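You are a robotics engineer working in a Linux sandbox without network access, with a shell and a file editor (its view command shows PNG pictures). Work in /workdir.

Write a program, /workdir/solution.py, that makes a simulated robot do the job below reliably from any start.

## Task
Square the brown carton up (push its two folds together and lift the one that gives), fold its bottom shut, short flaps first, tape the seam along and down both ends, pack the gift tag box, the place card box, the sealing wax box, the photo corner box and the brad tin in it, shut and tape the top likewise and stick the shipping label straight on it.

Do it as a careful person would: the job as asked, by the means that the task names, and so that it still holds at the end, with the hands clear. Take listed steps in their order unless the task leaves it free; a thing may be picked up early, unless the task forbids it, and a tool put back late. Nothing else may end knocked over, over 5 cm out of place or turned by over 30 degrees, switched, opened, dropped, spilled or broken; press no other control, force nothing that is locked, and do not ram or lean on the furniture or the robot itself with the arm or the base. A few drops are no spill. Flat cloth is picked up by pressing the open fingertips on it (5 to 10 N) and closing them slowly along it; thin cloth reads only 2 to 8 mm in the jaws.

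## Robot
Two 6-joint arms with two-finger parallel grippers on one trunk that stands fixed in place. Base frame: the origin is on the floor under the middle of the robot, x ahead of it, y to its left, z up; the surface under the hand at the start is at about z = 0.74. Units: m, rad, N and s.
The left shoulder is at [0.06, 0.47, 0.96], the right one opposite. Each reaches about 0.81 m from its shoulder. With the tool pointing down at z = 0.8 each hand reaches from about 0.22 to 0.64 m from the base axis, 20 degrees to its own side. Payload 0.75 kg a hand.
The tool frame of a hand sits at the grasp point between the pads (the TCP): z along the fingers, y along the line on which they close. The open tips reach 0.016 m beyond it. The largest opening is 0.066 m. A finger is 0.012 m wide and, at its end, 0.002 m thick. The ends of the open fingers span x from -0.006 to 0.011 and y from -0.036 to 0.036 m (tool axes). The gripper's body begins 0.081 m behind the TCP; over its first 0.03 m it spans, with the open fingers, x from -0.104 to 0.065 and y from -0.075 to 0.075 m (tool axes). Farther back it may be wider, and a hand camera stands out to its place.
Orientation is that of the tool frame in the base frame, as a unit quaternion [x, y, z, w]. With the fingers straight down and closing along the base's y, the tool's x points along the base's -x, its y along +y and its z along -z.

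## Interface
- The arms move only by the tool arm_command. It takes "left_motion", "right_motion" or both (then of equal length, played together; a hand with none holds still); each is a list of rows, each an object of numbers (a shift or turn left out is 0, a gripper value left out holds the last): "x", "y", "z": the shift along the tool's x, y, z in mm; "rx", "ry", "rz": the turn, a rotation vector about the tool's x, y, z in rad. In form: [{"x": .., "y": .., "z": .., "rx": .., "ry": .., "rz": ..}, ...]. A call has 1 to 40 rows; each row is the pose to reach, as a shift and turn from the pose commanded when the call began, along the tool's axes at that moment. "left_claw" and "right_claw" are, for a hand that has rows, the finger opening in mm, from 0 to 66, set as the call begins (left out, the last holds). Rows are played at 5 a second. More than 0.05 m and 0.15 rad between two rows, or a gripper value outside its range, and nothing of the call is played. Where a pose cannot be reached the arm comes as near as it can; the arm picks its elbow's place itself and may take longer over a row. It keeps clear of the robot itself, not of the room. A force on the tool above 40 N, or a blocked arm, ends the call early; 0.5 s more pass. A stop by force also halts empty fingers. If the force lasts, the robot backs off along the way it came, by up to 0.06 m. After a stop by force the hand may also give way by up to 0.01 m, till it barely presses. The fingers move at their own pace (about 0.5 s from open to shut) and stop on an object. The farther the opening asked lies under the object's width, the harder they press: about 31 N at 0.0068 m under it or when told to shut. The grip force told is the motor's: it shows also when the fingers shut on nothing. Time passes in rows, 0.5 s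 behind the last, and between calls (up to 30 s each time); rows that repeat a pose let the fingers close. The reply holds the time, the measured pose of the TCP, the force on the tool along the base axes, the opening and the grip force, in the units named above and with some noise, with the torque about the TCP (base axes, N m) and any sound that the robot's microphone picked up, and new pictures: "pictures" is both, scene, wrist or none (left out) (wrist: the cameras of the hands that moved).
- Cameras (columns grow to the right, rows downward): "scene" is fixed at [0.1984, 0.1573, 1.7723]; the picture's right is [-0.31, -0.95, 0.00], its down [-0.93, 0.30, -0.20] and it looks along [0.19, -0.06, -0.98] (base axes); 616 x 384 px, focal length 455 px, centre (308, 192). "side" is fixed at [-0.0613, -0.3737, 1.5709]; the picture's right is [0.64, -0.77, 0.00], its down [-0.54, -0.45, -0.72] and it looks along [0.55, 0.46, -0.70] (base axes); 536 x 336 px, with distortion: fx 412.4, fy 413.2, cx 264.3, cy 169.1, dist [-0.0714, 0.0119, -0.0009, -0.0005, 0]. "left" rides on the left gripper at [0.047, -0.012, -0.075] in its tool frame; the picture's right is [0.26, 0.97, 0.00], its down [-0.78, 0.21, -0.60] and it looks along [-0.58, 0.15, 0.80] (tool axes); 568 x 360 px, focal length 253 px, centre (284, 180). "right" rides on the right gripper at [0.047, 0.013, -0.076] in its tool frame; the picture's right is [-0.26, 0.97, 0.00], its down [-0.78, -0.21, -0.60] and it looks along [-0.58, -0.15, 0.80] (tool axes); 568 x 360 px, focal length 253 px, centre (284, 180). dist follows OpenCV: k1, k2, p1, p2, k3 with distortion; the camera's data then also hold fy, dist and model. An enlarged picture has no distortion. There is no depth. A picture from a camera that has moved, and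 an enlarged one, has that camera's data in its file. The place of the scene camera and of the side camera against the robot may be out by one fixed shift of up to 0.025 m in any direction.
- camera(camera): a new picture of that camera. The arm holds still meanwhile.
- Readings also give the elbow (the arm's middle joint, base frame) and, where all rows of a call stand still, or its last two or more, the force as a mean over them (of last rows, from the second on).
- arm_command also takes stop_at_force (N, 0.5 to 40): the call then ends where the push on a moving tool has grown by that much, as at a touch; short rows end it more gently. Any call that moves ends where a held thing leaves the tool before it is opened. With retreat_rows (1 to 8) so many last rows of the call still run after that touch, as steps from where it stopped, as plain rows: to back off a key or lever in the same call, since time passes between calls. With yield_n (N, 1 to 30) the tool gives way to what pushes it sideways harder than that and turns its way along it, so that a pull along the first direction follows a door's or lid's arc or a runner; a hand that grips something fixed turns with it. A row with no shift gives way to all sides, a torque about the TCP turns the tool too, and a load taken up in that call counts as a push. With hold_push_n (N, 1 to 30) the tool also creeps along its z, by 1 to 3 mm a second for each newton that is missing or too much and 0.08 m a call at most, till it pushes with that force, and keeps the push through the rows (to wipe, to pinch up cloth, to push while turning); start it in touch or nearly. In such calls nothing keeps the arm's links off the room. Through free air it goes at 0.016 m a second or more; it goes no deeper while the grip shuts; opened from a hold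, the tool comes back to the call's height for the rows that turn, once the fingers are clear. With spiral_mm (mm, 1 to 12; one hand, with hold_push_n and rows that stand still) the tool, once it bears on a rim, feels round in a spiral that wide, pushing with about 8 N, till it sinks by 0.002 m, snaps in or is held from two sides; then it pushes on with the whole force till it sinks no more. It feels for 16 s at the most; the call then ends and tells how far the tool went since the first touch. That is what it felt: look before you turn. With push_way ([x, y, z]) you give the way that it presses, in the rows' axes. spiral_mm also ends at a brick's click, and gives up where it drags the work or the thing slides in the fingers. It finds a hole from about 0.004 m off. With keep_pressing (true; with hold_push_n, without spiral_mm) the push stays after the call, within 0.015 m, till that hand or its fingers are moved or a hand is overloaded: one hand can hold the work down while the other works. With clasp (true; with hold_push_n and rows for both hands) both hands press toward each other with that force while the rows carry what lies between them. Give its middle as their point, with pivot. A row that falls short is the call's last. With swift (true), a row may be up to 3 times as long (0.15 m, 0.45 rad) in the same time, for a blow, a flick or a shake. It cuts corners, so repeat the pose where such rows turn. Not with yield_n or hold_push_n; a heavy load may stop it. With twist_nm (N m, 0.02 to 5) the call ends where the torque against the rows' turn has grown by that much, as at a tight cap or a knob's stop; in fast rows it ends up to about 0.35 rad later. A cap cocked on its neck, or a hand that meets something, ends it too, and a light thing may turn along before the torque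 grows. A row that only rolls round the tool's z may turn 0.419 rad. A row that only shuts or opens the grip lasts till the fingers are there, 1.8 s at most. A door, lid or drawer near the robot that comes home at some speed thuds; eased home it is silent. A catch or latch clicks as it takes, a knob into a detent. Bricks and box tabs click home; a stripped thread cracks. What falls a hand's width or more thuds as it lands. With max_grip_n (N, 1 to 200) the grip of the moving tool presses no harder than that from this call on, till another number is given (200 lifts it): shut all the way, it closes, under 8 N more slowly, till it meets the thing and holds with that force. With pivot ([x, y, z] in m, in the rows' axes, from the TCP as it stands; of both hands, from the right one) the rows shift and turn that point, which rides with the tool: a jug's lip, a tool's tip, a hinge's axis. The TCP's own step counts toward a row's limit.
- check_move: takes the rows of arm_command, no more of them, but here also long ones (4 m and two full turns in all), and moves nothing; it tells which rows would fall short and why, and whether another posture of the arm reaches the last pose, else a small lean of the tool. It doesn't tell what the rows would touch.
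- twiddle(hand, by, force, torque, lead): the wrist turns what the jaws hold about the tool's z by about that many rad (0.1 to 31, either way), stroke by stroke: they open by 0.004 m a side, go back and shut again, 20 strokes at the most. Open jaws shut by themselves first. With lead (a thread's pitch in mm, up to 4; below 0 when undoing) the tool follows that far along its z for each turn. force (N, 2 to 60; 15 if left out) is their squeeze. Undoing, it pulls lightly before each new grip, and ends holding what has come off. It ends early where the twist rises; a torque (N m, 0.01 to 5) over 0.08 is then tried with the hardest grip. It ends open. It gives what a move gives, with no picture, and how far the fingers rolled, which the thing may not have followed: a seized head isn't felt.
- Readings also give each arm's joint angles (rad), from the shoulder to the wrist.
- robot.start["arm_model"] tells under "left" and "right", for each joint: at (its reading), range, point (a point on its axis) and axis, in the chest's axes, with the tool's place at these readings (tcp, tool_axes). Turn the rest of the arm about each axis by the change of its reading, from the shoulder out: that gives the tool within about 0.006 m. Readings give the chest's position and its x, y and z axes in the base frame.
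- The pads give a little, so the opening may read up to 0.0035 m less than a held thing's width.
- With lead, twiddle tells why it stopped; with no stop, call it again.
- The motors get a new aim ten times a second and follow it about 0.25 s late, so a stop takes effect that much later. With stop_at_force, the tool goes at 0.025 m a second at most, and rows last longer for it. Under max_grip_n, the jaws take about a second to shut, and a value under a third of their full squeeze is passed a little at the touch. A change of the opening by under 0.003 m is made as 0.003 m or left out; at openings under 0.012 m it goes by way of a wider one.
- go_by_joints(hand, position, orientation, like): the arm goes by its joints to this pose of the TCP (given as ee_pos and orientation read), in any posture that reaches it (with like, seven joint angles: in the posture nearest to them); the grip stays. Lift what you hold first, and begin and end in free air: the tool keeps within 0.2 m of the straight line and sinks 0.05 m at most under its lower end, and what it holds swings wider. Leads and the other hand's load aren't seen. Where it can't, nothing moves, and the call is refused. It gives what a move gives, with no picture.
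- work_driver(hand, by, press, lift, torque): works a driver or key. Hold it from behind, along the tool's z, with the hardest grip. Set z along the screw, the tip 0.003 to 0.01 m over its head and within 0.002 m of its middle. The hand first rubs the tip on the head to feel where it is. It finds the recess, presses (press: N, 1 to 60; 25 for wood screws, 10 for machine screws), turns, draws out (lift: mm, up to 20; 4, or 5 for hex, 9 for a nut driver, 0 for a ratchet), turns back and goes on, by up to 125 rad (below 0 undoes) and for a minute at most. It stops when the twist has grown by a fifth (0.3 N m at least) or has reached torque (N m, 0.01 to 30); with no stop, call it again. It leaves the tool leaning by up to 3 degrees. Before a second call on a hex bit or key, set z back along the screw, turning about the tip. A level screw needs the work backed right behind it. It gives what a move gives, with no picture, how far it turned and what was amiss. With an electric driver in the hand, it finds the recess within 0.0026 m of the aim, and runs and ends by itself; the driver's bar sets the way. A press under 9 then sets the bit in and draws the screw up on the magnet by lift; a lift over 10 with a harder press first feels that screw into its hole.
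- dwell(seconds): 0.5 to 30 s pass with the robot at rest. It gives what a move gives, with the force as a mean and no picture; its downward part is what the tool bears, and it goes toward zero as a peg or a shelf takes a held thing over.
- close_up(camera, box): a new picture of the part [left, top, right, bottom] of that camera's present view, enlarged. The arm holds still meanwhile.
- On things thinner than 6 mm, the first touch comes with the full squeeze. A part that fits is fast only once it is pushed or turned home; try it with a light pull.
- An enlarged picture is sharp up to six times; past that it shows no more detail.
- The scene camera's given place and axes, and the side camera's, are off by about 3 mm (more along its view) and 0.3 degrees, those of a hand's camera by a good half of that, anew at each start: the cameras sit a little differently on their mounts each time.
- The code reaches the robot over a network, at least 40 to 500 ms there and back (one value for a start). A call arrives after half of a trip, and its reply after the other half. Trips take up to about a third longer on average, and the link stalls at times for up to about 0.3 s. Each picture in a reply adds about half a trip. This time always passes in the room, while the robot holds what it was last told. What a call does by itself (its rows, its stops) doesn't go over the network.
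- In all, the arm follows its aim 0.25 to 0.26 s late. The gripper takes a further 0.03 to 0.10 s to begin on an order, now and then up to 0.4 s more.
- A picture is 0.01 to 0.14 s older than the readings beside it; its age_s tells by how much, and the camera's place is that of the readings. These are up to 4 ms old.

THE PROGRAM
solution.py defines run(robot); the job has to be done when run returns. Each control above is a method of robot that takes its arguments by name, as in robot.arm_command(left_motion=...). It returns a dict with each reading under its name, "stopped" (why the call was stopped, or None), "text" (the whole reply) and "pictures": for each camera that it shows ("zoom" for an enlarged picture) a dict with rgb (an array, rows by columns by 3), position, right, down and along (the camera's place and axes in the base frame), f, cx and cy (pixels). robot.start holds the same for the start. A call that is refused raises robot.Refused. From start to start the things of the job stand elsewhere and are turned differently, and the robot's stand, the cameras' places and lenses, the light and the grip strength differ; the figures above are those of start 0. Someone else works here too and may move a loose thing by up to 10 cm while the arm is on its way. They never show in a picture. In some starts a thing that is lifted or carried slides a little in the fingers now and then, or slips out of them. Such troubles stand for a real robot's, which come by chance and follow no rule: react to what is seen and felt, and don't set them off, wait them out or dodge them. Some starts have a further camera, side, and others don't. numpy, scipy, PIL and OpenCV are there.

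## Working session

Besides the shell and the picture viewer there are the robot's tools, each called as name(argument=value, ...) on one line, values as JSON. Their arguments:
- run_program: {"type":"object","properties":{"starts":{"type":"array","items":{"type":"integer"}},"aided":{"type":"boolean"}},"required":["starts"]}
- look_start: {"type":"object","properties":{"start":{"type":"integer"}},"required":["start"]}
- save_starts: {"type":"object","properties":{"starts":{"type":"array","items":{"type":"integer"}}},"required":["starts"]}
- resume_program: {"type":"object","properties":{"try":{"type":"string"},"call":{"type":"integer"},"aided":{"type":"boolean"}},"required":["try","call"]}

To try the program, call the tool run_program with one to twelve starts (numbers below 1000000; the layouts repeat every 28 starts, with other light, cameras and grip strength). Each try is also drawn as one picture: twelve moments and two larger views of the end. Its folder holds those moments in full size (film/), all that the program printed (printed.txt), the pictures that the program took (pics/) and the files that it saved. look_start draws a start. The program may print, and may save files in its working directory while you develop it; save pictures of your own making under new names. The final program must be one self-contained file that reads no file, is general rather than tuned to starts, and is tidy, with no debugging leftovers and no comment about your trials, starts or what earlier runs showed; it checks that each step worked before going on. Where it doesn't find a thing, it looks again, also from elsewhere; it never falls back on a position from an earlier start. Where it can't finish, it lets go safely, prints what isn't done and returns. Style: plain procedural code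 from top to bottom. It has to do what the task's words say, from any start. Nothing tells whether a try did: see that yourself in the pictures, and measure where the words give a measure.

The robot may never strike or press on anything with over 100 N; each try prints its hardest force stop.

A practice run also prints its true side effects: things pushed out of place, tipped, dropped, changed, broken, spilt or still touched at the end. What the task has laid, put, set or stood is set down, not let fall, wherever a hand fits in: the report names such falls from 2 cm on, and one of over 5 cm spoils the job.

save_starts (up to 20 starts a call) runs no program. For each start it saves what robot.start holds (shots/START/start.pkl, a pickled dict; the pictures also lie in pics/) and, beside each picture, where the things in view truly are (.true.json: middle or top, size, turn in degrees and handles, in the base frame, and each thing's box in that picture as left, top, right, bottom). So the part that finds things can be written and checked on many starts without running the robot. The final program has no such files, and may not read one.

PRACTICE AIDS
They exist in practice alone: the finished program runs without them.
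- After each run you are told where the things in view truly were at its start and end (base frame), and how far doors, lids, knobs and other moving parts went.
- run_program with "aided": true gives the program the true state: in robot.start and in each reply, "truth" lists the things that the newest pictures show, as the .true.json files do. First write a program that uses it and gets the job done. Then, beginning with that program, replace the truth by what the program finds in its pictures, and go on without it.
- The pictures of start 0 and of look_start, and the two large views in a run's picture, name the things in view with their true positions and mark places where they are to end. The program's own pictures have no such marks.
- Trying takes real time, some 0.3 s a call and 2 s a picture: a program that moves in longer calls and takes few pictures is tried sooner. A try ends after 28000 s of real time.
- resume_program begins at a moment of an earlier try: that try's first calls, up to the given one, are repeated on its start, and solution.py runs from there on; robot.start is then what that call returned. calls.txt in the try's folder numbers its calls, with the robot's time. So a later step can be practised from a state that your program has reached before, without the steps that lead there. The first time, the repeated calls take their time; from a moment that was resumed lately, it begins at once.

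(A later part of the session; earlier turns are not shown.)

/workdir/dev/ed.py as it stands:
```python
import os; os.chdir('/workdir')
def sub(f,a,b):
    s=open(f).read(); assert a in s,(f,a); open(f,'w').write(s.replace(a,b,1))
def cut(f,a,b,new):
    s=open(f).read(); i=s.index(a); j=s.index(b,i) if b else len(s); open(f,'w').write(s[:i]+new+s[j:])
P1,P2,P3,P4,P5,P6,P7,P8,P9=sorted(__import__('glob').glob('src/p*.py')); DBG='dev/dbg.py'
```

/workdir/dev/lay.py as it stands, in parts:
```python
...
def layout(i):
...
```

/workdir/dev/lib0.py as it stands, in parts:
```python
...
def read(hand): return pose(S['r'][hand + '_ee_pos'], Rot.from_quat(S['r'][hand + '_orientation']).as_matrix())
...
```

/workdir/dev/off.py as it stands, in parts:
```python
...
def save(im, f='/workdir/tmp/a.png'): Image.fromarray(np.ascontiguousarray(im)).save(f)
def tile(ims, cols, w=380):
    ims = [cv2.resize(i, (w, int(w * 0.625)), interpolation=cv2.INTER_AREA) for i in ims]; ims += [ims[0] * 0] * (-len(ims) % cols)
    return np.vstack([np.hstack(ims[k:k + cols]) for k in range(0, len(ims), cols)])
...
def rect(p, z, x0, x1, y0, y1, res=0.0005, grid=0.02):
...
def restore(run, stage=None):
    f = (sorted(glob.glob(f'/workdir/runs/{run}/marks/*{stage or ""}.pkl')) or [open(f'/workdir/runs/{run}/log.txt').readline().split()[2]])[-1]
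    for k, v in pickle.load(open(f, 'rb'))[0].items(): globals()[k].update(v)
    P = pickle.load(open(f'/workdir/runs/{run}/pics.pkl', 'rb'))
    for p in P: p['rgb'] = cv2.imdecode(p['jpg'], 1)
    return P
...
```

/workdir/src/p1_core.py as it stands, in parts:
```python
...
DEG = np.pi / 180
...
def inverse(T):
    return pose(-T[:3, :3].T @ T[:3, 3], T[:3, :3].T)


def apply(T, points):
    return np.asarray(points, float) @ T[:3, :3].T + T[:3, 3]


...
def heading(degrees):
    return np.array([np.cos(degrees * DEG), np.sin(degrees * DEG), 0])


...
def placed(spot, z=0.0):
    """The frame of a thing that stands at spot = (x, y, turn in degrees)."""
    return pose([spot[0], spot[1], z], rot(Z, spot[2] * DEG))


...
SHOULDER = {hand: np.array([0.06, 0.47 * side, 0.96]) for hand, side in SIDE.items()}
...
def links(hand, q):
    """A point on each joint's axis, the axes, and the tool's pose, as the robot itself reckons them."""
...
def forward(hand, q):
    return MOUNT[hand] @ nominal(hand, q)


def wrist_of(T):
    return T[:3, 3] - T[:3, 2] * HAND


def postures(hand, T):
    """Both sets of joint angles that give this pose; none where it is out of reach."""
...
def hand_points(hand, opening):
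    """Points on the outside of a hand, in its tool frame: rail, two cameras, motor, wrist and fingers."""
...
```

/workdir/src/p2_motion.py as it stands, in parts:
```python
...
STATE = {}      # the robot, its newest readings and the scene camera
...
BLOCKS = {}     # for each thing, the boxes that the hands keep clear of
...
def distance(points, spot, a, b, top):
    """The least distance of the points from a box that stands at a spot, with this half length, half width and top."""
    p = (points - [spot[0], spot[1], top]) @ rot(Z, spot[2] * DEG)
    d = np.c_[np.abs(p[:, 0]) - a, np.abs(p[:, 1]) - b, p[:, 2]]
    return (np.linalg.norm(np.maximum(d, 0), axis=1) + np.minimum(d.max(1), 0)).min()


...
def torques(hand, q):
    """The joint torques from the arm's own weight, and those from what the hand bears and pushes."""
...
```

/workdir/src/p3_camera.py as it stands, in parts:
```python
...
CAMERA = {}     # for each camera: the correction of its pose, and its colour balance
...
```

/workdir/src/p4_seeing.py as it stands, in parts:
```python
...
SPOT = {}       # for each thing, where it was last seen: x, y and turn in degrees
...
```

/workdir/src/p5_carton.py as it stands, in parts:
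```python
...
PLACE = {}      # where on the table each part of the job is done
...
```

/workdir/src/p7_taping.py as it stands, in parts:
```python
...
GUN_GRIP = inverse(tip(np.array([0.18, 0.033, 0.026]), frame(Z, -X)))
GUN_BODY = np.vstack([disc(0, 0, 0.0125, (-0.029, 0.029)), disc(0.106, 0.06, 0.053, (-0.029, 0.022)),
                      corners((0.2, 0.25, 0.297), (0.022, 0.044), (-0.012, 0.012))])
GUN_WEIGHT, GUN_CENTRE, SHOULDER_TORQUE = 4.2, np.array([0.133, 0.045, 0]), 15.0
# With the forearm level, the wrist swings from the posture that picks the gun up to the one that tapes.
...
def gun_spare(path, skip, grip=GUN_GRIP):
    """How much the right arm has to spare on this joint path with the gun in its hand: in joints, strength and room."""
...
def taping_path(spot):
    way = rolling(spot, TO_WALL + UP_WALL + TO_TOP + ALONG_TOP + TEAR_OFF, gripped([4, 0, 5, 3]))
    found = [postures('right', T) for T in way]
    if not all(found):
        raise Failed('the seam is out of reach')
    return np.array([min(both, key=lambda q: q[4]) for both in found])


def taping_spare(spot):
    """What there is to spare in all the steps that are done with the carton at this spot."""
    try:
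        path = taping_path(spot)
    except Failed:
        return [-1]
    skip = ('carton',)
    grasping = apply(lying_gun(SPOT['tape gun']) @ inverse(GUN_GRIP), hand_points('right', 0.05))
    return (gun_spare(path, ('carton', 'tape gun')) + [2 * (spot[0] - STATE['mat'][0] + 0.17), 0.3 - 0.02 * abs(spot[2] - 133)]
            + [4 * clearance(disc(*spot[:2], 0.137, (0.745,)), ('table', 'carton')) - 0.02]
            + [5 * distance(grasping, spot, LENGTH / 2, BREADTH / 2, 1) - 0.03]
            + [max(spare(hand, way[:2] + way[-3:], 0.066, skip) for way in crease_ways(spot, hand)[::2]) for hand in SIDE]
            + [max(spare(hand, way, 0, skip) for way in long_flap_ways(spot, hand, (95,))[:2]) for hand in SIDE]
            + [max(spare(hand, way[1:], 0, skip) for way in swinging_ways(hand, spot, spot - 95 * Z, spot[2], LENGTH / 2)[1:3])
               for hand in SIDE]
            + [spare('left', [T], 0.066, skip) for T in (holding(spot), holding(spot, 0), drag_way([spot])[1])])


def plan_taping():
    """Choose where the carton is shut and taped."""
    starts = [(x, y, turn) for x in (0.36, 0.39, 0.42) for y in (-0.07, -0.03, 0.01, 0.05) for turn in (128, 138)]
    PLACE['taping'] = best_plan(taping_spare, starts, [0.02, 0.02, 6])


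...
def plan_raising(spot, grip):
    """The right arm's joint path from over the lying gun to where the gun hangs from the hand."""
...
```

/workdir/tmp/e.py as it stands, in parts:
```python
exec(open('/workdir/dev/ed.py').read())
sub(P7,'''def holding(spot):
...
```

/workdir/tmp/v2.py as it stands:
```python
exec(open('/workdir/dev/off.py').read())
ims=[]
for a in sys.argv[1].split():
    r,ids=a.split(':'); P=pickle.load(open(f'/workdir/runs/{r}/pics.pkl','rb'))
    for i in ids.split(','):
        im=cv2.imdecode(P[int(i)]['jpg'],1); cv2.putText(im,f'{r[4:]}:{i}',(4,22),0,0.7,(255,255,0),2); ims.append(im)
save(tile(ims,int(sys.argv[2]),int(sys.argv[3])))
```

View /workdir/runs/128_start66/film/11_1380s.png

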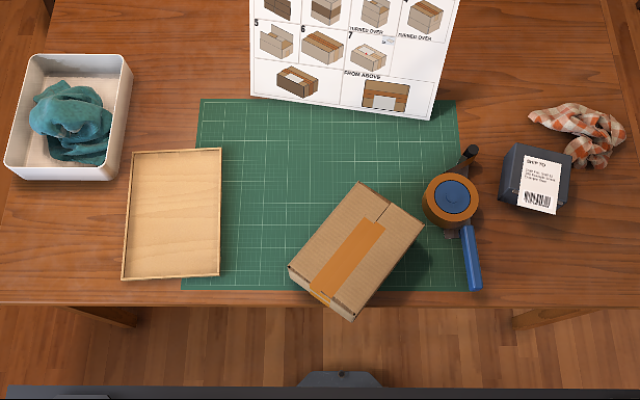

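```bash
cd /workdir; cat > tmp/t1.py <<'E'
exec(open('/workdir/dev/off.py').read())
P=restore('128_start66')
print({k:np.round(v,3) for k,v in SPOT.items()}); print(BLOCKS['leaflet'], BLOCKS['feeder'])
for i in range(221,232):
    p=P[i]; T=p['tools']['right']; print(i,p['camera'],p['clock'],np.round(T[:3,3],3), [np.round(q,2) for q in postures('right',T) if q[4]<0], np.round(wrist_of(T),3))
T=P[223]['tools']['right']
q=[q for q in postures('right',T) if q[4]<0][0]; print(links('right',q)[0])
for n in BLOCKS: print(n, min(distance(apply(T,hand_points('right',0.022)),*b) for b in BLOCKS[n]), min(distance(apply(T@GUN_GRIP,GUN_BODY),*b) for b in BLOCKS[n]))
save(tile([P[i]['rgb'] for i in (223,224,225,226)],2,600))
E
python3 tmp/t1.py; python3 -c "
import sys; sys.path.insert(0,'dev')
exec(open('/workdir/dev/lay.py').read()); print(layout(10))" | cut -c1-1500
```

```text
{'tape gun': array([ 0.548, -0.209,  3.5  ]), 'label': array([  0.572,  -0.382, -15.75 ]), 'place card box': array([0.619, 0.339, 7.   ]), 'gift tag box': array([0.613, 0.429, 1.   ]), 'sealing wax box': array([0.479, 0.42 , 6.5  ]), 'photo corner box': array([0.508, 0.331, 1.   ]), 'brad tin': array([ 0.43 ,  0.326, 16.   ]), 'tray': array([0.531, 0.378, 3.5  ]), 'carton': array([  0.433,  -0.005, 141.789,  90.   ,  90.   ,  90.   ,  90.   ,  90.   ])}
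[((np.float64(0.8906221887085706), np.float64(0.0031101131674594606), -9), 0.1, 0.22, 0.83), ((np.float64(0.9172897739046393), np.float64(-0.001113617388626774), -9), 0.1, 0.22, 0.9199999999999999), ((np.float64(0.943957359100708), np.float64(-0.0053373479447130015), -9), 0.1, 0.22, 1.01)] [((np.float64(0.5969452883248761), np.float64(-0.3890342016066974), np.float64(-15.75)), 0.062, 0.062, 0.815)]
221 scene 1285.9 [ 0.653 -0.327  1.207] [array([ 0.38,  0.21,  1.43,  1.58, -0.45, -1.58])] [ 0.454 -0.313  1.22 ]
222 scene 1292.9 [ 0.651 -0.328  1.212] [array([ 0.38,  0.21,  1.42,  1.58, -0.45, -1.58])] [ 0.453 -0.314  1.224]
223 right 1306.6 [ 0.692 -0.202  0.897] [array([ 0.22,  0.97,  1.28, -0.87, -0.92,  1.68])] [ 0.565 -0.356  0.893]
224 scene 1306.6 [ 0.692 -0.202  0.897] [array([ 0.22,  0.97,  1.28, -0.87, -0.92,  1.68])] [ 0.565 -0.356  0.893]
225 scene 1319.8 [ 0.672 -0.201  0.848] [array([ 0.24,  1.  ,  1.37, -0.8 , -0.93,  1.71])] [ 0.542 -0.352  0.856]
226 scene 1319.8 [ 0.672 -0.201  0.848] [array([ 0.24,  1.  ,  1.37, -0.8 , -0.93,  1.71])] [ 0.542 -0.352  0.856]
227 scene 1327.9 [ 0.668 -0.21   0.842] [array([ 0.23,  0.97,  1.42, -0.82, -0.89,  1.82])] [ 0.536 -0.359  0.861]
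228 scene 1327.9 [ 0.668 -0.21   0.842] [array([ 0.23,  0.97,  1.42, -0.82, -0.89,  1.82])] [ 0.536 -0.359  0.861]
229 scene 1336.1 [ 0.657 -0.222  0.837] [array([ 0.22,  0.91,  1.5 , -0.87, -0.84,  1.95])] [ 0.526 -0.368  0.873]
230 scene 1336.1 [ 0.657 -0.222  0.837] [array([ 0.22,  0.91,  1.5 , -0.87, -0.84,  1.95])] [ 0.526 -0.368  0.873]
231 right 1350.8 [ 0.393 -0.123  1.218] [array([ 0.38,  0.22,  1.43, -1.56, -1.5 ,  1.56])] [ 0.454 -0.313  1.218]
[[ 0.06   -0.47    0.96  ]
 [ 0.06   -0.47    0.96  ]
 [ 0.334  -0.4074  1.0806]
 [ 0.562  -0.3553  0.8927]
 [ 0.562  -0.3553  0.8927]
 [ 0.562  -0.3553  0.8927]]
table 0.07966252063578327 0.04317979132215011
trunk 0.34316041478742954 0.3562237234962883
feeder 0.029711794920650948 0.10959737520881359
tray 0.4915800712358538 0.35689999917147064
leaflet 0.07424341387854766 0.055865408069734813
carton 0.1502646044169772 0.02717310877628755
tape gun 0.022243718676508317 -2.9823124334932977e-05
{'brown carton': {'name': 'brown carton', 'centre': [0.494, 0.116, 0.742], 'size': [0.22, 0.096, 0.004], 'yaw': -87.0, 'tilt': 0, 'foot_top_z': [0.74, 0.743], 'box': [107, 92, 224, 172]}, 'gift tag box': {'name': 'gift tag box', 'centre': [0.609, 0.429, 0.759], 'size': [0.052, 0.09, 0.028], 'yaw': -90.0, 'tilt': 0, 'foot_top_z': [0.745, 0.773], 'box': [302, 207, 346, 255]}, 'brown carton inside': {'name': 'brown carton inside', 'top': [0.452, 0.114, 0.818], 'size': [0.208, 0.138], 'yaw': -87.0}, 'place card box': {'name': 'place card box', 'centre': [0.615, 0.339, 0.76], 'size': [0.055, 0.095, 0.03], 'yaw': -84.0, 'tilt': 0, 'foot_top_z': [0.745, 0.775], 'box': [256, 198, 293, 249]}, 'sealing wax box': {'name': 'sealing wax box', 'centre': [0.475, 0.421, 0.757], 'size': [0.04, 0.1, 0.024], 'yaw': -84.0, 'tilt': 0, 'foot_top_z': [0.745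, 0.769], 'box': [326, 139, 369, 203]}, 'photo corner box': {'name': 'photo corner box', 'centre': [0.505, 0.333, 0.758], 'size': [0.045, 0.06, 0.026], 'yaw': -90.0, 'tilt': 0, 'foot_top_z': [0.745, 0.771], 'box': [268, 152, 306, 197]}, 'brad tin': {'name': 'brad tin', 'centre': [0.425, 0.328, 0.756], 'size': [0.046, 0.046, 0.022], 'yaw': -87.0, 'tilt': 0, 'foot_top_z': [0.745, 0.767], 'box': [280, 110, 315, 147]}, 'shipping label': {'name': 'shipping label', 'centre': [0.566, -0.38, 0.815], 'size': [0.076, 0.114, 0.0], 'yaw': -105.0, 'tilt': 0, 'foot_top_z': [0.814, 0.816]}, 'brown carton left bottom flap': {'name': 'brown carton left bottom fla
```

View /workdir/tmp/a.png

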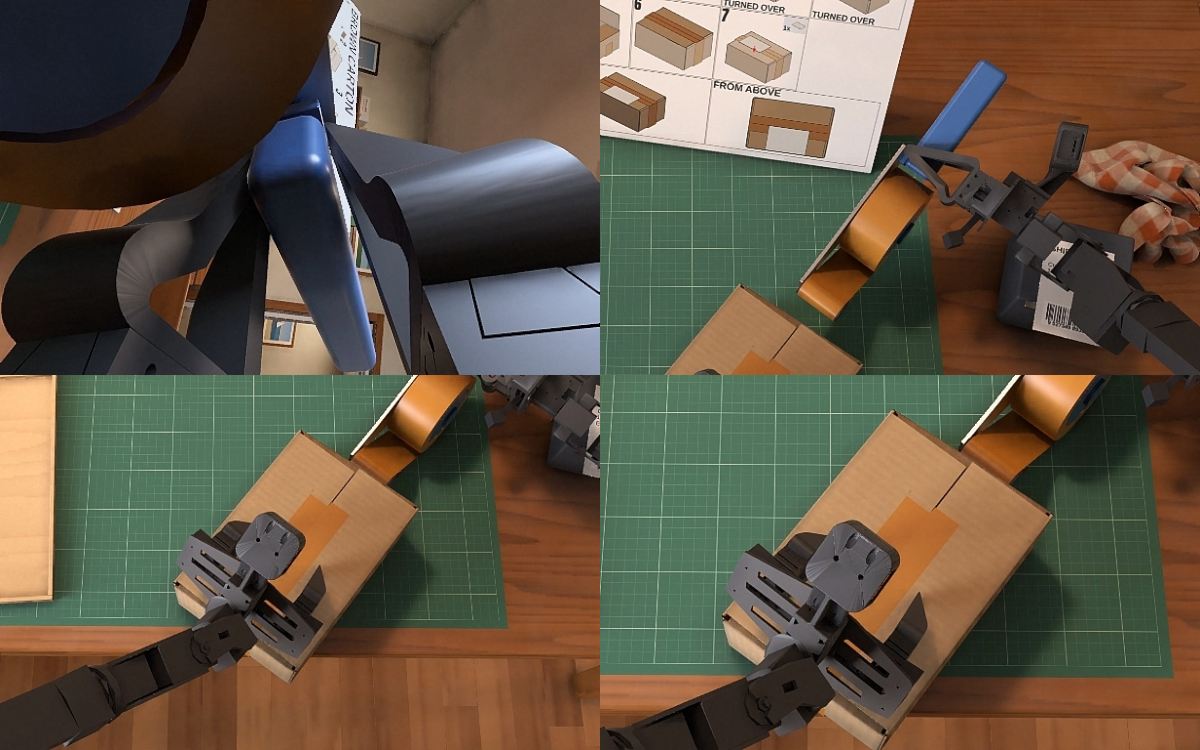

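```bash
cd /workdir; cat > tmp/t1.py <<'E'
exec(open('/workdir/dev/off.py').read())
import re
def strain(q):
    T=forward('right',q); lever = apply(T @ GUN_GRIP, GUN_CENTRE) - SHOULDER['right']
    return abs(torques('right', q)[0][1]) + GUN_WEIGHT * lever @ heading(q[0] / DEG)
for run in sorted(glob.glob('/workdir/runs/128*')+glob.glob('/workdir/runs/119*')+glob.glob('/workdir/runs/116*')):
    run=run.split('/')[-1]
    out=[]
    try: P=restore(run)
    except Exception as e: continue
    mv=open(f'/workdir/runs/{run}/moves.txt').read().split('\n')
    for p in P:
        if p['camera']=='right' and p['stage'].startswith('lay_strip'):
            T=p['tools']['right']; F=inverse(placed(p['spots']['carton'])); r=apply(F,(T@GUN_GRIP)[:3,3])
            if abs(r[0]+0.153)<0.025 and abs(r[1])<0.03 and abs(T[2,2])<0.2 and (T@GUN_GRIP)[2,0]<0.7:
                q=min(postures('right',T),key=lambda q:q[4])
                ms=[m for m in mv if m and p['clock']<float(m.split()[0])<p['clock']+9 and m.split()[2]=='r']
                Fz=[float(re.findall(r'F \[(.*?)\]',m)[0].split()[2]) for m in ms]
                out.append('%.1f/%d'%(strain(q),min(Fz or [0])))
    print(run, out, np.round(PLACE.get('taping',0),3))
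E
python3 tmp/t1.py
```

```text
116_start0 ['12.0/-14', '12.8/-14', '13.0/-15', '13.1/-14'] [  0.367   0.05  133.733]
116_start1 ['12.5/-13', '13.5/-13', '13.0/-15', '13.3/-15'] [  0.387   0.006 134.835]
116_start10 ['12.9/-14', '13.5/-13'] [  0.417  -0.018 135.887]
116_start12 ['12.8/-12', '13.2/-13', '13.3/-17', '14.2/-16'] [  0.389  -0.022 136.874]
116_start13 ['12.6/-14', '13.8/-13', '13.6/-15', '13.8/-16'] [  0.412   0.025 132.992]
116_start18 ['12.7/-13', '13.3/-14', '13.3/-16', '13.5/-15'] [  0.387   0.036 134.981]
116_start19 ['13.5/-13', '13.6/-13'] [  0.415  -0.026 136.645]
116_start2 ['12.5/-14', '13.7/-14', '13.3/-15', '13.4/-15'] [  0.383   0.043 135.349]
116_start5 ['12.6/-14', '13.7/-12', '13.4/-14', '13.4/-15'] [  0.388  -0.021 136.313]
116_start6 ['12.8/-13', '13.3/-13'] [  0.402  -0.029 136.914]
116_start8 ['12.5/-15', '12.5/-15', '13.1/-14', '13.2/-13', '13.1/-14', '13.7/-15', '14.3/-16'] [  0.41    0.04  133.504]
116_start9 ['12.8/-12', '12.8/-13', '13.5/-13', '13.6/-15', '14.5/-15'] [  0.412   0.01  134.478]
119_start16 ['12.2/-13', '12.8/-13', '13.6/-15', '13.5/-16'] [  0.389   0.029 134.342]
119_start17 ['12.9/-12', '13.9/-13', '13.7/-14', '13.8/-12', '13.5/-15', '13.9/-15'] [  0.411   0.027 133.045]
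119_start19 ['13.6/-12', '13.6/-13'] [  0.416  -0.027 136.816]
119_start20 ['13.1/-13', '13.8/-12', '13.7/-14', '14.0/-15'] [  0.411   0.019 133.386]
119_start21 ['12.3/-13', '12.2/-13', '12.1/-14', '13.0/-15', '13.1/-14', '13.1/-13', '13.5/-16', '14.4/-15'] [  0.398   0.043 136.655]
119_start22 ['12.8/-13', '12.9/-13', '12.8/-13', '13.8/-13', '13.7/-13', '13.9/-12', '13.5/-15', '13.4/-16', '13.4/-16', '13.6/-16', '13.7/-14', '13.5/-14'] [  0.384   0.031 134.011]
119_start23 ['12.5/-14', '13.5/-12', '13.6/-16', '13.5/-16'] [  0.392  -0.017 136.518]
119_start24 ['12.9/-14', '13.4/-13', '13.6/-16', '14.0/-15'] [  0.413   0.021 133.258]
119_start25 ['12.9/-12', '12.9/-13', '12.9/-13', '13.7/-12', '13.6/-12', '13.9/-12'] [  0.403  -0.031 137.182]
119_start26 ['12.2/-13', '12.9/-13', '13.5/-15', '13.4/-14'] [  0.377   0.052 134.1  ]
119_start27 ['12.8/-12', '12.7/-12', '13.3/-13'] [  0.401  -0.057 139.04 ]
119_start9 ['12.5/-13', '13.4/-12', '13.4/-15', '14.0/-16'] [  0.412   0.011 134.424]
128_start56 ['12.8/-12', '13.9/-12', '13.4/-15', '13.2/-14'] [  0.367   0.049 133.886]
128_start59 ['12.4/-14', '13.0/-14', '12.9/-16', '13.1/-15'] [  0.369   0.05  133.803]
128_start60 ['12.9/-13', '13.8/-13', '13.6/-15', '14.0/-15'] [  0.386  -0.033 138.313]
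128_start63 ['12.7/-13', '13.1/-13', '13.5/-15', '13.9/-15'] [  0.383  -0.045 138.654]
128_start66 ['13.1/-13', '13.8/-13', '14.3/-16', '15.1/-24'] [  0.428  -0.004 137.789]
128_start67 [] [  0.428  -0.004 137.789]
128_start70 [] [  0.428  -0.004 137.789]
128_start71 ['12.6/-14', '13.4/-13'] [  0.363  -0.008 141.793]
128_start78 ['12.6/-13', '13.8/-13', '13.5/-15', '13.9/-16'] [  0.374   0.033 136.318]
128_start81 ['13.1/-12', '13.4/-12', '13.7/-16'] [  0.408  -0.035 139.205]
```

```bash
cd /workdir; cat > tmp/t1.py <<'E'
exec(open('/workdir/dev/off.py').read())
np.set_printoptions(precision=2)
def strain(q):
    T=forward('right',q); lever = apply(T @ GUN_GRIP, GUN_CENTRE) - SHOULDER['right']
    return abs(torques('right', q)[0][1]) + GUN_WEIGHT * lever @ heading(q[0] / DEG)
print('slack bend strain room body | edge turn floor grasp | crease2 long2 swing2 hold3')
for run in sorted(glob.glob('/workdir/runs/128*')+glob.glob('/workdir/runs/119*')+glob.glob('/workdir/runs/116*')):
    run=run.split('/')[-1]
    try: P=restore(run,'lay_strip3')
    except Exception as e: continue
    m=np.array(taping_spare(PLACE['taping']))
    print(run[:3],run[9:], np.round(PLACE['taping']*[1000,1000,1]).astype(int), 'mat %.3f'%STATE['mat'][0], ' '.join('%3d'%(100*v) for v in m), '%.1f'%max(map(strain,taping_path(PLACE['taping']))))
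P=restore('128_start66','lay_strip4'); print(np.array([strain(q) for q in taping_path(SPOT['carton'])]))
E
python3 tmp/t1.py
```

```text
slack bend strain room body | edge turn floor grasp | crease2 long2 swing2 hold3
116 0 [367  50 134] mat 0.480  36  29  19   8  12  11  28  21  29  24  22  24  14  24  10  24  13  14 13.1
116 1 [387   6 135] mat 0.487  35  28  17  22  50  13  26  14  50  24  24  24  24  18  14  22   7  20 13.3
116 12 [389 -22 137] mat 0.485  33  30  15  18  34  14  22  29  28  24  24  24  24  16  10  22   9  24 13.4
116 13 [412  25 133] mat 0.538  31  24  12  10  50   8  29  27  45  24  13  24  24  13  12  19   2  12 13.8
116 18 [387  36 135] mat 0.487  33  26  14  17  42  13  26  21  44  24  17  24  22  22  16  24   9  15 13.5
116 2 [383  43 135] mat 0.485  33  26  14  10  81  13  25  22  21  24  16  24  22  24  10  24  10  15 13.5
116 5 [388 -21 136] mat 0.480  33  30  15   9  22  15  23  22  22  24  24  24  24  18  10  22   9  24 13.4
116 8 [410  40 134] mat 0.540  30  24  11   7  50   7  28  18   8  24   8  24  21  17  10  21   4  10 13.9
116 9 [412  10 134] mat 0.538  30  25  11  36  22   8  27  14  72  24  15  24  24  11  22  18   2  16 13.8
119 16 [389  29 134] mat 0.487  33  25  14   9  76  14  27  16  21  24  20  24  23  23  10  24   9  15 13.5
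119 17 [411  27 133] mat 0.537  30  24  11  12 101   8  29  24  44  24  13  24  24  13  14  19   2  11 13.8
119 20 [411  19 133] mat 0.534  30  24  11  19  35   9  29  27  53  24  15  24  24  12  17  19   2  13 13.8
119 21 [398  43 137] mat 0.538  29  24  10   7  56   6  22  22  12  24   6  24  24  20  12  23   7  15 14.0
119 22 [384  31 134] mat 0.482  34  26  15  17  78  14  27  28  39  24  22  24  21  23  10  24   9  16 13.4
119 23 [392 -17 137] mat 0.486  31  29  13  15  33  15  22  19  21  24  24  24  24  17  10  23   9  24 13.6
119 24 [413  21 133] mat 0.540  30  25  11  10  82   8  29  26  26  24  13  24  24  11  10  19   2  13 13.9
119 26 [377  52 134] mat 0.485  34  26  15  15  35  12  27  22  21  24  17  24  17  24  10  24  11  14 13.5
119 27 [401 -57 139] mat 0.538  28  33  11  10  11   6  17  33  36  17  24  24  24   8  10  22  14  24 13.9
119 9 [412  11 134] mat 0.538  30  25  11  36  22   8  27  14  71  24  15  24  24  11  22  18   2  16 13.8
128 56 [367  49 134] mat 0.481  36  29  19   8  13  11  28  21  30  24  22  24  15  24  10  24  13  14 13.1
128 59 [369  50 134] mat 0.487  37  28  18   9  14  10  28  20  15  24  21  24  16  24  10  24  12  13 13.1
128 60 [386 -33 138] mat 0.493  31  32  14  29  94  12  19  26  17  24  24  24  24  18  10  24  14  24 13.6
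128 63 [383 -45 139] mat 0.485  31  34  15  27  27  13  18  20  20  24  24  24  24  17  10  24  15  24 13.5
128 66 [428  -4 138] mat 0.591  22  27   4   7  60   1  20  23   6  24   5  24  24   6  10  17   4  24 14.6
128 78 [374  33 136] mat 0.482  32  26  14  19  75  12  23  24  38  24  21  24  24  24  10  24  13  21 13.6
128 81 [408 -35 139] mat 0.542  26  31   8  30  60   7  17  14  58  24  22  24  24  10  24  21  11  24 14.1
[13.72 15.28 15.25 15.14 15.02 15.03 14.87 12.14 12.19 11.92 11.74 11.53 11.85]
```

```bash
cd /workdir; grep -h -o "mat \[.*" runs/1[12]*/log.txt /dev/null -H | sed 's/runs\/[0-9]*_start//; s/\/log.txt:mat//' | awk '{n=$1%28; a[n]=a[n]" "$1":"$2$3} END{for(k in a) print k, a[k]}' | sort -n | cut -c1-200; grep -n MAT_SIZE src/p3_camera.py | head -3; python3 -c "
exec(open('/workdir/dev/lay.py').read())
import numpy as np
for i in range(28):
    L=layout(i); g=lambda n:np.round(np.r_[np.array(L[n]['centre'][:2])*1000,L[n]['yaw']]).astype(int) if n in L else None
    print(i,g('brown carton'),g('blue tape gun'),g('shipping label'),g('brad tin'),g('gift tag box'))"
```

```text
0  0:[0.4810.051] 0:[0.480.05] 56:[0.4810.051]
1  1:[0.487 1:[0.487 1:[0.487
2  2:[0.4850.05 2:[0.4850.05
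3  3:[0.4860.05 3:[0.4850.05 59:[0.4870.05
4  4:[0.4920.005] 60:[0.4930.003]
5  5:[0.480.
6  6:[0.538 6:[0.539
7  7:[0.485 63:[0.485
8  8:[0.540.103] 8:[0.540.103]
9  9:[0.538 9:[0.538 9:[0.538
10  10:[0.5910.051] 10:[0.5920.05 66:[0.5910.051]
11  11:[0.490.003] 67:[0.4890.001]
12  12:[0.4870.003] 12:[0.4850.003]
13  13:[0.5380.001]
14  14:[0.480.055] 70:[0.480.05]
15  15:[0.4910.055] 71:[0.490.055]
16  16:[0.4870.053]
17  17:[0.5370.
18  18:[0.4870.003]
19  19:[0.585 19:[0.586
20  20:[0.534
21  21:[0.5380.103]
22  22:[0.4820. 78:[0.4820.
23  23:[0.4860.001]
24  24:[0.540.003]
25  25:[0.542 81:[0.542
26  26:[0.4850.055]
27  27:[0.538
6:MAT_SIZE, MAT_GRID, MAT_TOP = (0.45, 0.6), 0.05, TABLE + 0.0005
162:    share = ndimage.uniform_filter(green, [round(side / 0.005) for side in MAT_SIZE])
0 None [ 456 -211   -1] [ 472 -360 -111] [341 334 -94] [537 411 -97]Traceback (most recent call last):
  File "<string>", line 6, in <module>
    print(i,g('brown carton'),g('blue tape gun'),g('shipping label'),g('brad tin'),g('gift tag box'))
                              ~^^^^^^^^^^^^^^^^^
  File "<string>", line 5, in <lambda>
    L=layout(i); g=lambda n:np.round(np.r_[np.array(L[n]['centre'][:2])*1000,L[n]['yaw']]).astype(int) if n in L else None
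                                                    ~~~~^^^^^^^^^^
KeyError: 'centre'
```

```bash
cd /workdir; cat > tmp/t1.py <<'E'
exec(open('/workdir/dev/off.py').read())
ims=[]
for run in ('128_start66','119_start19','128_start56'):
    P=restore(run,'lay_strip'); p=CAMERA['scene']['whole']; print(STATE['mat'])
    ims.append(rect(p,0.74,0.15,0.75,-0.55,0.25,0.0015,0.05))
save(np.hstack(ims))
E
python3 tmp/t1.py
```

```text
[0.5906 0.0506]
[ 0.5856 -0.0994]
[0.4806 0.0506]
```

View /workdir/tmp/a.png

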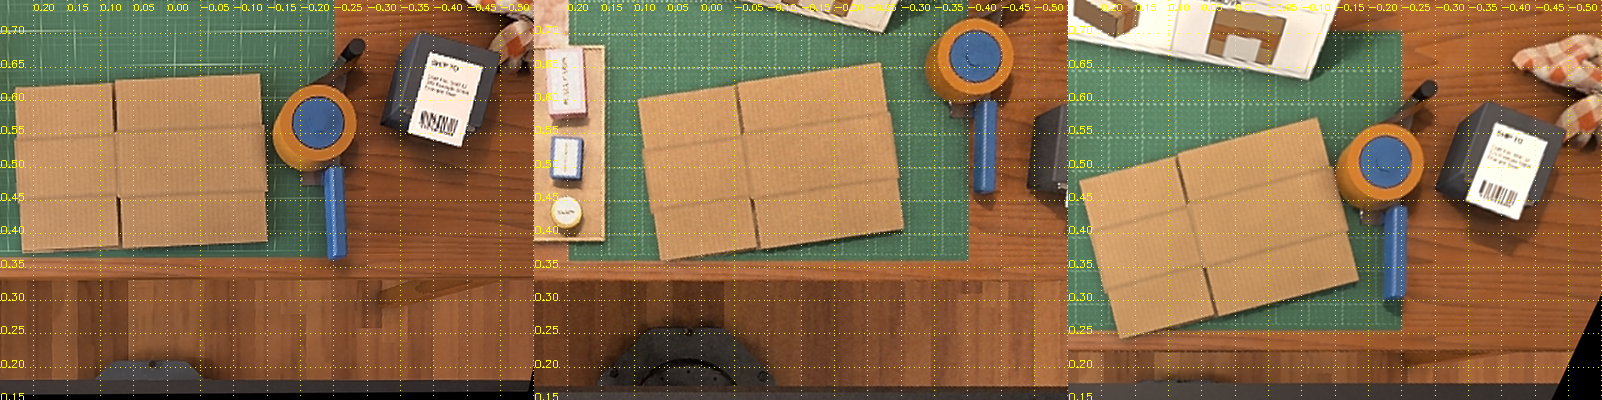

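```bash
cd /workdir; python3 - <<'E'
exec(open('/workdir/dev/ed.py').read())
sub(P7,"GUN_WEIGHT, GUN_CENTRE, SHOULDER_TORQUE = 4.2, np.array([0.133, 0.045, 0]), 15.0","GUN_WEIGHT, GUN_CENTRE, SHOULDER_TORQUE = 4.2, np.array([0.133, 0.045, 0]), 14.6")
sub(P7,"2 * (spot[0] - STATE['mat'][0] + 0.17), 0.3","2 * (spot[0] - STATE['mat'][0] + 0.195), 0.3")
E
cat > tmp/t1.py <<'E'
exec(open('/workdir/dev/off.py').read())
np.set_printoptions(precision=2)
def strain(q):
    T=forward('right',q); lever = apply(T @ GUN_GRIP, GUN_CENTRE) - SHOULDER['right']
    return abs(torques('right', q)[0][1]) + GUN_WEIGHT * lever @ heading(q[0] / DEG)
def job(run):
    try: P=restore(run,'fold_shut')
    except Exception as e: return
    plan_taping()
    m=np.array(taping_spare(PLACE['taping']))
    path=np.vstack(plan_raising(SPOT['tape gun'],GUN_GRIP))
    return ' '.join(map(str,(run[:3],run[9:], np.round(PLACE['taping']*[1000,1000,1]).astype(int), 'mat %.3f'%STATE['mat'][0], ' '.join('%3d'%(100*v) for v in m), '%.1f'%max(map(strain,taping_path(PLACE['taping']))), 'raise %.1f'%max(map(strain,path)), np.array(gun_spare(path,('tape gun',))))))
from multiprocessing import Pool
print('slack bend strain room body | edge turn floor grasp | crease2 long2 swing2 hold3')
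for r in Pool(6).map(job,'128_start66 119_start19 116_start6 116_start8 116_start9 119_start21 128_start81 119_start27 128_start56 128_start60 128_start71'.split()): print(r)
E
nproc; python3 tmp/t1.py
```

```text
2
slack bend strain room body | edge turn floor grasp | crease2 long2 swing2 hold3
128 66 [409 -17 136] mat 0.591  47   7  11  42  57   2  23  16   6  16   5  24  24   7  10   8   7  24 13.5 raise 12.4 [0.27 0.72 0.22 0.4  0.26]
119 19 [408 -29 137] mat 0.586  44   9   9  53  12   3  22  12 100  11   7  24  24   7  14  12  10  24 13.7 raise 14.5 [ 0.02  0.88  0.01  0.13 -0.  ]
116 6 [393 -35 137] mat 0.539  47  10  12  70  94   9  21  29  38  12  15  24  24  14  11  19  15  24 13.4 raise 10.8 [0.36 0.58 0.38 0.15 0.11]
116 8 [372  21 136] mat 0.540  53   6  17  42  41   5  23  18   8  24   9  24  24  24   6  14   7  24 12.9 raise 13.0 [0.31 0.79 0.16 0.13 0.3 ]
116 9 [393 -34 138] mat 0.538  49  10  13  67  56  10  20  32  51  12  14  24  24  15  11  17  14  24 13.2 raise 10.3 [0.18 0.54 0.43 0.12 0.14]
119 21 [371   5 140] mat 0.538  50   7  14  42  43   5  16  13   7  24   8  24  24  22   7  21  14  24 13.2 raise 13.4 [0.37 0.83 0.12 0.32 0.41]
128 81 [395 -35 138] mat 0.542  48  11  13  84  95   9  20  14  64  11  13  24  24  14  11  16  14  24 13.3 raise 14.7 [ 0.03  0.62 -0.01  0.33  0.49]
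119 27 [393 -34 138] mat 0.538  48  11  13  63  21  10  20  32  46  12  14  24  24  15  11  17  14  24 13.3 raise 10.9 [0.16 0.58 0.37 0.25 0.28]
128 56 [358   1 142] mat 0.481  47  10  12  13  13  14  11  18   9  24  10  24  24  19   7  24  23  24 13.3 raise 11.2 [0.29 0.61 0.34 0.19 0.27]
128 60 [375 -39 139] mat 0.493  50  11  15  74 106  15  17  25  20  13  20  24  24  15  11  24  22  24 13.1 raise 12.1 [0.21 0.65 0.25 0.28 0.27]
128 71 [359  -8 142] mat 0.490  47  10  12  13  14  12  11  12  13  24  13  24  24  18   8  24  24  24 13.3 raise 10.3 [0.21 0.54 0.43 0.12 0.22]
```

```bash
cd /workdir; sed -i "s/restore(run,'fold_shut')/restore(run,'fold_shut2')/; s/Pool(6)/Pool(2)/; s/119_start19 116_start6/116_start10 119_start19/" tmp/t1.py; python3 tmp/t1.py; ls runs/*start19/marks runs/*start10/marks | grep -B14 fold_shut2 | grep runs
```

```text
slack bend strain room body | edge turn floor grasp | crease2 long2 swing2 hold3
128 66 [412   9 137] mat 0.591  27  26   4   9  67   3  22  29  16  24  11  24  24  12  10  19   5  20 14.1 raise 12.6 [0.38 0.74 0.2  0.38 0.23]
None
None
116 8 [383  62 135] mat 0.540  32  25   9   7  57   7  26  28  23  24  10  24  17  24  10  24  12  13 13.7 raise 12.8 [0.28 0.77 0.18 0.12 0.29]
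116 9 [390 -30 138] mat 0.538  31  31  10  14  37   9  20  30  53  24  24  24  24  16  21  23  11  24 13.5 raise 10.3 [0.22 0.54 0.43 0.12 0.22]
119 21 [378  65 136] mat 0.538  32  25   9   9  63   7  24  26  27  24   8  24  19  24  14  24  12  13 13.7 raise 13.5 [0.36 0.84 0.11 0.35 0.37]
128 81 [392 -47 138] mat 0.542  31  34  10  30  80   8  19  19  55  24  24  24  24  12  23  22  12  24 13.5 raise 11.5 [0.22 0.64 0.31 0.3  0.34]
119 27 [390 -46 138] mat 0.538  32  33  11  15  16   9  20  31  41  24  24  24  24  13  10  22  12  24 13.5 raise 11.1 [0.19 0.58 0.35 0.27 0.26]
128 56 [366  48 134] mat 0.481  36  28  14   8  12  16  27  21  30  24  23  24  15  24  10  24  13  15 13.1 raise 11.3 [0.28 0.61 0.33 0.18 0.27]
128 60 [364  -9 137] mat 0.493  36  30  15  16 103  13  22  20  34  24  24  24  24  24  13  24  15  24 13.0 raise 12.0 [0.24 0.67 0.26 0.31 0.29]
None
```

```bash
cd /workdir; grep -n "grip\|thud\|tape gun" runs/128_start81/log.txt | tail -42 | cut -c1-130; grep -n -B8 "thud" runs/128_start56/log.txt | cut -c1-130 | head -12;  python3 tmp/v2.py "128_start81:319,320,321,322 128_start56:189,190,191,192" 4 400
```

```text
274:1705 tape gun scene 306 [ 558 -350] -4.8 m0.96
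278:1713 tape gun scene 310 [ 558 -349] -4.8 m0.92
279:1713 tape gun scene 311 [ 559 -350] -4.8 m0.95
280:1713 tape gun scene 312 [ 558 -349] -4.8 m0.92
281:1713 tape gun scene 313 [ 559 -350] -4.8 m0.95
282:1722 tape gun right 314 [ 558 -351] -5.2 m0.93
283:1737 grip 315 F26 seat [-1.7  0.   0.2  1. ] w22.0 roller [-264  299  -14]
284:1743 grip 317 F26 seat [-0.9  0.  -0.1  2.1] w22.0 roller [-340   44  188]
285:1748 grip 319 F26 seat [-1.3  0.   0.9  2. ] w22.0 roller [-33 123 204]
286:1752 heard: thud
287:1752 grip 321 F26 seat [ -2.5  -0.  142.6   4.8] w20.0 roller [-288  312 -150]
289:1760 FAILED lay_strip3 lay_strip Failed the tape gun has left the hand ['lay_strip:1880', 'put_gun_back:1769', 'see_grip:2248'
293:1771 tape gun scene 326 [ 639 -454] 3.0 m-0.06
294:1771 tape gun scene 327 [ 708 -509] -16.0 m0.08
295:1771 tape gun scene 328 [ 391 -510] 19.5 m0.07
296:1771 tape gun scene 329 [ 390 -513] 15.5 m0.07
297:1776 tape gun right 330 [ 525 -452] -25.0 m0.02
298:1779 tape gun right 331 [ 475 -459] -25.0 m-0.12
299:1782 tape gun right 332 [ 537 -461] -4.8 m0.23
300:1784 tape gun right 333 [ 501 -463] -28.8 m-0.16
301:1787 tape gun right 334 [ 679 -228] 35.2 m0.06
302:1790 tape gun right 335 [ 688 -265] 30.2 m-0.43
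303:1793 tape gun right 336 [ 696 -499] -8.8 m0.22
304:1796 tape gun right 337 [ 703 -510] -15.0 m0.20
305:1799 tape gun right 338 [ 439 -489] 4.2 m0.12
306:1802 tape gun right 339 [ 401 -476] -20.8 m0.02
307:1802 FAILED lay_strip3 lay_strip Failed the tape gun is not to be seen ['lay_strip:1876', 'look_for_gun:1723', 'look_for:1017'
311:1812 tape gun scene 343 [ 639 -454] 3.0 m-0.06
312:1812 tape gun scene 344 [ 708 -509] -16.0 m0.08
313:1812 tape gun scene 345 [ 387 -507] 15.8 m0.07
314:1812 tape gun scene 346 [ 379 -505] 15.8 m0.06
315:1817 tape gun right 347 [ 534 -453] -20.8 m0.02
316:1820 tape gun right 348 [ 497 -462] -29.8 m-0.15
317:1822 tape gun right 349 [ 539 -460] -12.8 m0.23
318:1825 tape gun right 350 [ 504 -463] -27.0 m-0.16
319:1828 tape gun right 351 [ 680 -228] 35.2 m0.06
320:1831 tape gun right 352 [ 685 -269] 29.2 m-0.43
321:1834 tape gun right 353 [ 696 -499] -8.8 m0.22
322:1837 tape gun right 354 [ 703 -511] -15.2 m0.20
323:1840 tape gun right 355 [ 440 -486] -16.8 m0.12
324:1842 tape gun right 356 [ 407 -467] -30.8 m0.02
325:1842 FAILED lay_strip3 lay_strip Failed the tape gun is not to be seen ['lay_strip:1876', 'look_for_gun:1723', 'look_for:1017'
184-1432 heard: rip
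185-1438 heard: rip
186-1443 grip 175 F20 seat [ 1.9 -0.   1.7  1.3] w22.0 roller [-108   -6   39]
187-1448 heard: rip
188-1458 heard: rip, rip
189-1462 heard: snap
190-1462 grip 177 F20 seat [1.3 0.  0.2 1.7] w22.0 roller [-67   2  65]
191-1480 grip 179 F20 seat [ 1.1 -0.   5.9  3.8] w22.0 roller [-121  146  188]
192:1485 heard: thud
```

View /workdir/tmp/a.png

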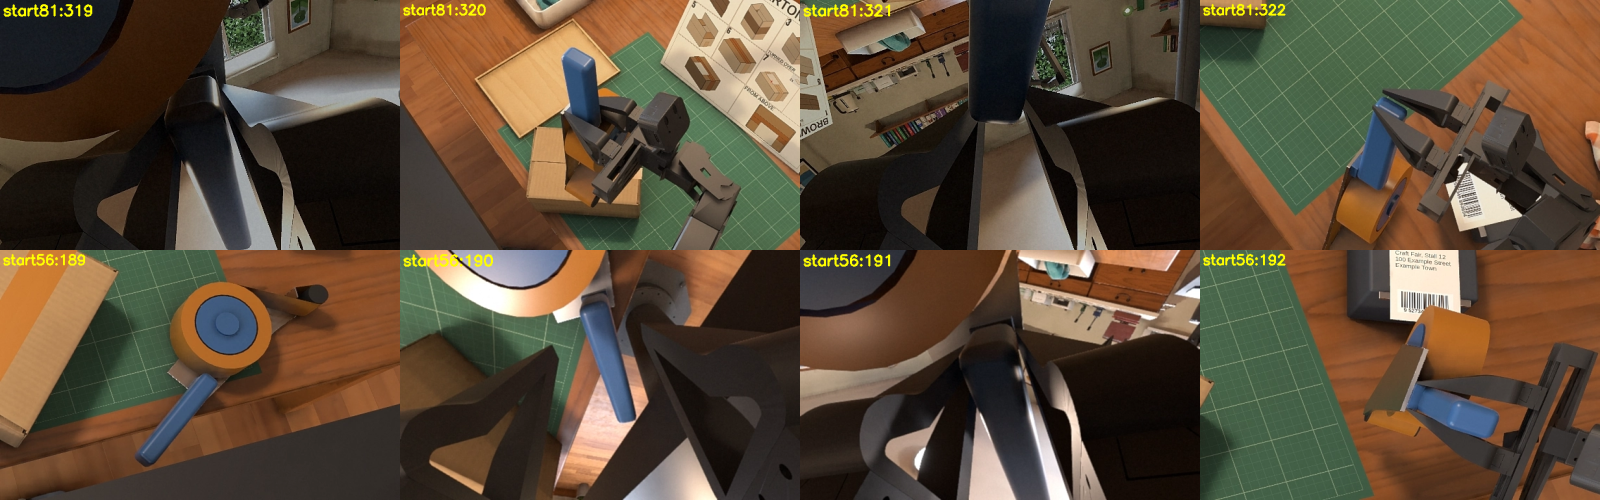

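```bash
cd /workdir; python3 tmp/g3.py 116 119 128 | cut -c1-260 | tail -40; python3 - <<'E'
from PIL import Image
import glob
fs=[sorted(glob.glob(f'/workdir/runs/{r}/film/*.png'))[-1] for r in ('128_start81','128_start56','119_start27')]
ims=[Image.open(f).convert('RGB').resize((533,333)) for f in fs]
o=Image.new('RGB',(1599,333))
for i,m in enumerate(ims): o.paste(m,(533*i,0))
o.save('/workdir/tmp/a.png')
E
```

```text
116_start18 F33 picks 6 405:raise(-9,4,17) 873:raise(-14,11,26)
116_start19 F28 picks 8 732:away(7,-0,1)
119_start19 F28 picks 9 737:raise(-13,15,32) 739:carry(-6,3,-7)
119_start22 F33 picks 14 314:raise(-13,17,19) 574:OUT after None 1433:carry(8,0,1) 1917:carry(10,6,0)
119_start23 F33 picks 4 488:carry(-8,4,1)
119_start24 F34 picks 4 810:raise(-4,8,-1)
119_start27 F33 picks 4 574:raise(2,-1,10) 580:carry(-4,4,-7) 1027:OUT after carry
128_start56 F20 picks 5 610:carry(-4,9,1) 1485:OUT after back 1541:raise(8,-2,1) 1597:away(12,4,4) 1604:away(8,1,-2) 1620:away(9,2,2) 1663:away(-1,1,7) 1672:away(0,0,-8)
128_start63 F24 picks 4 1415:back(8,10,-0)
128_start71 F33 picks 2 432:raise(-11,10,12)
128_start78 F33 picks 5 996:raise(-17,12,24) 1279:wall(6,9,-1)
128_start81 F26 picks 14 328:raise(-20,17,30) 1682:raise(-17,11,18) 1752:away(-1,142,3) 1760:OUT after away
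Counter({'away': 207, 'raise': 179, 'carry': 179, 'back': 156, 'top': 139, 'wall': 136, 'up': 135, 'clean picks': 101, 'clean runs': 22})
```

View /workdir/tmp/a.png

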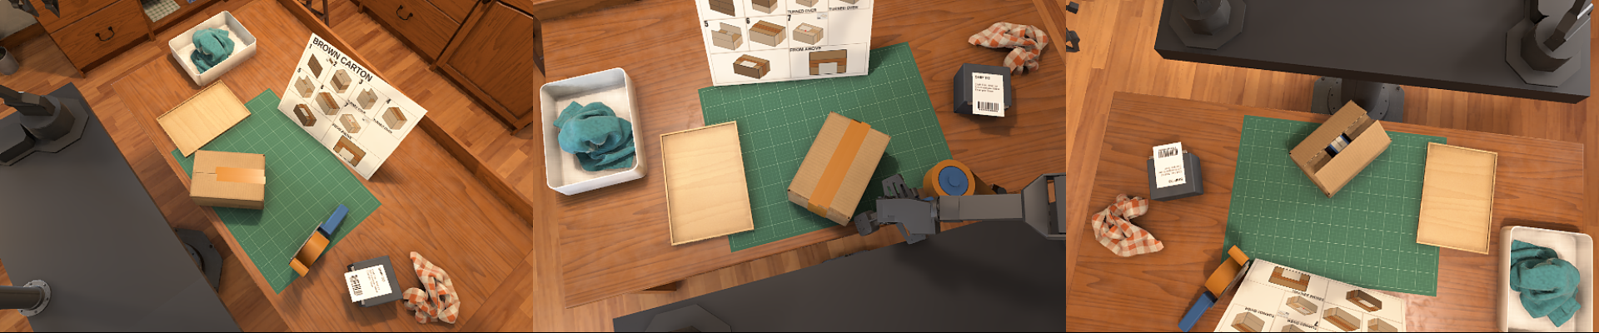

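```bash
cd /workdir; python3 tmp/v2.py "128_start81:326,328,330,332,338,339" 3 530; grep -n "OUT\|thud\|left the hand" runs/119_start27/log.txt | head -3 | cut -c1-150
```

```text
154:1023 heard: thud
156:1027 FAILED lay_strip3 lay_strip Failed the tape gun has left the hand ['lay_strip:1866', 'run_tape:1808', 'check_grip:1713', 'see_grip:2206', 'se
```

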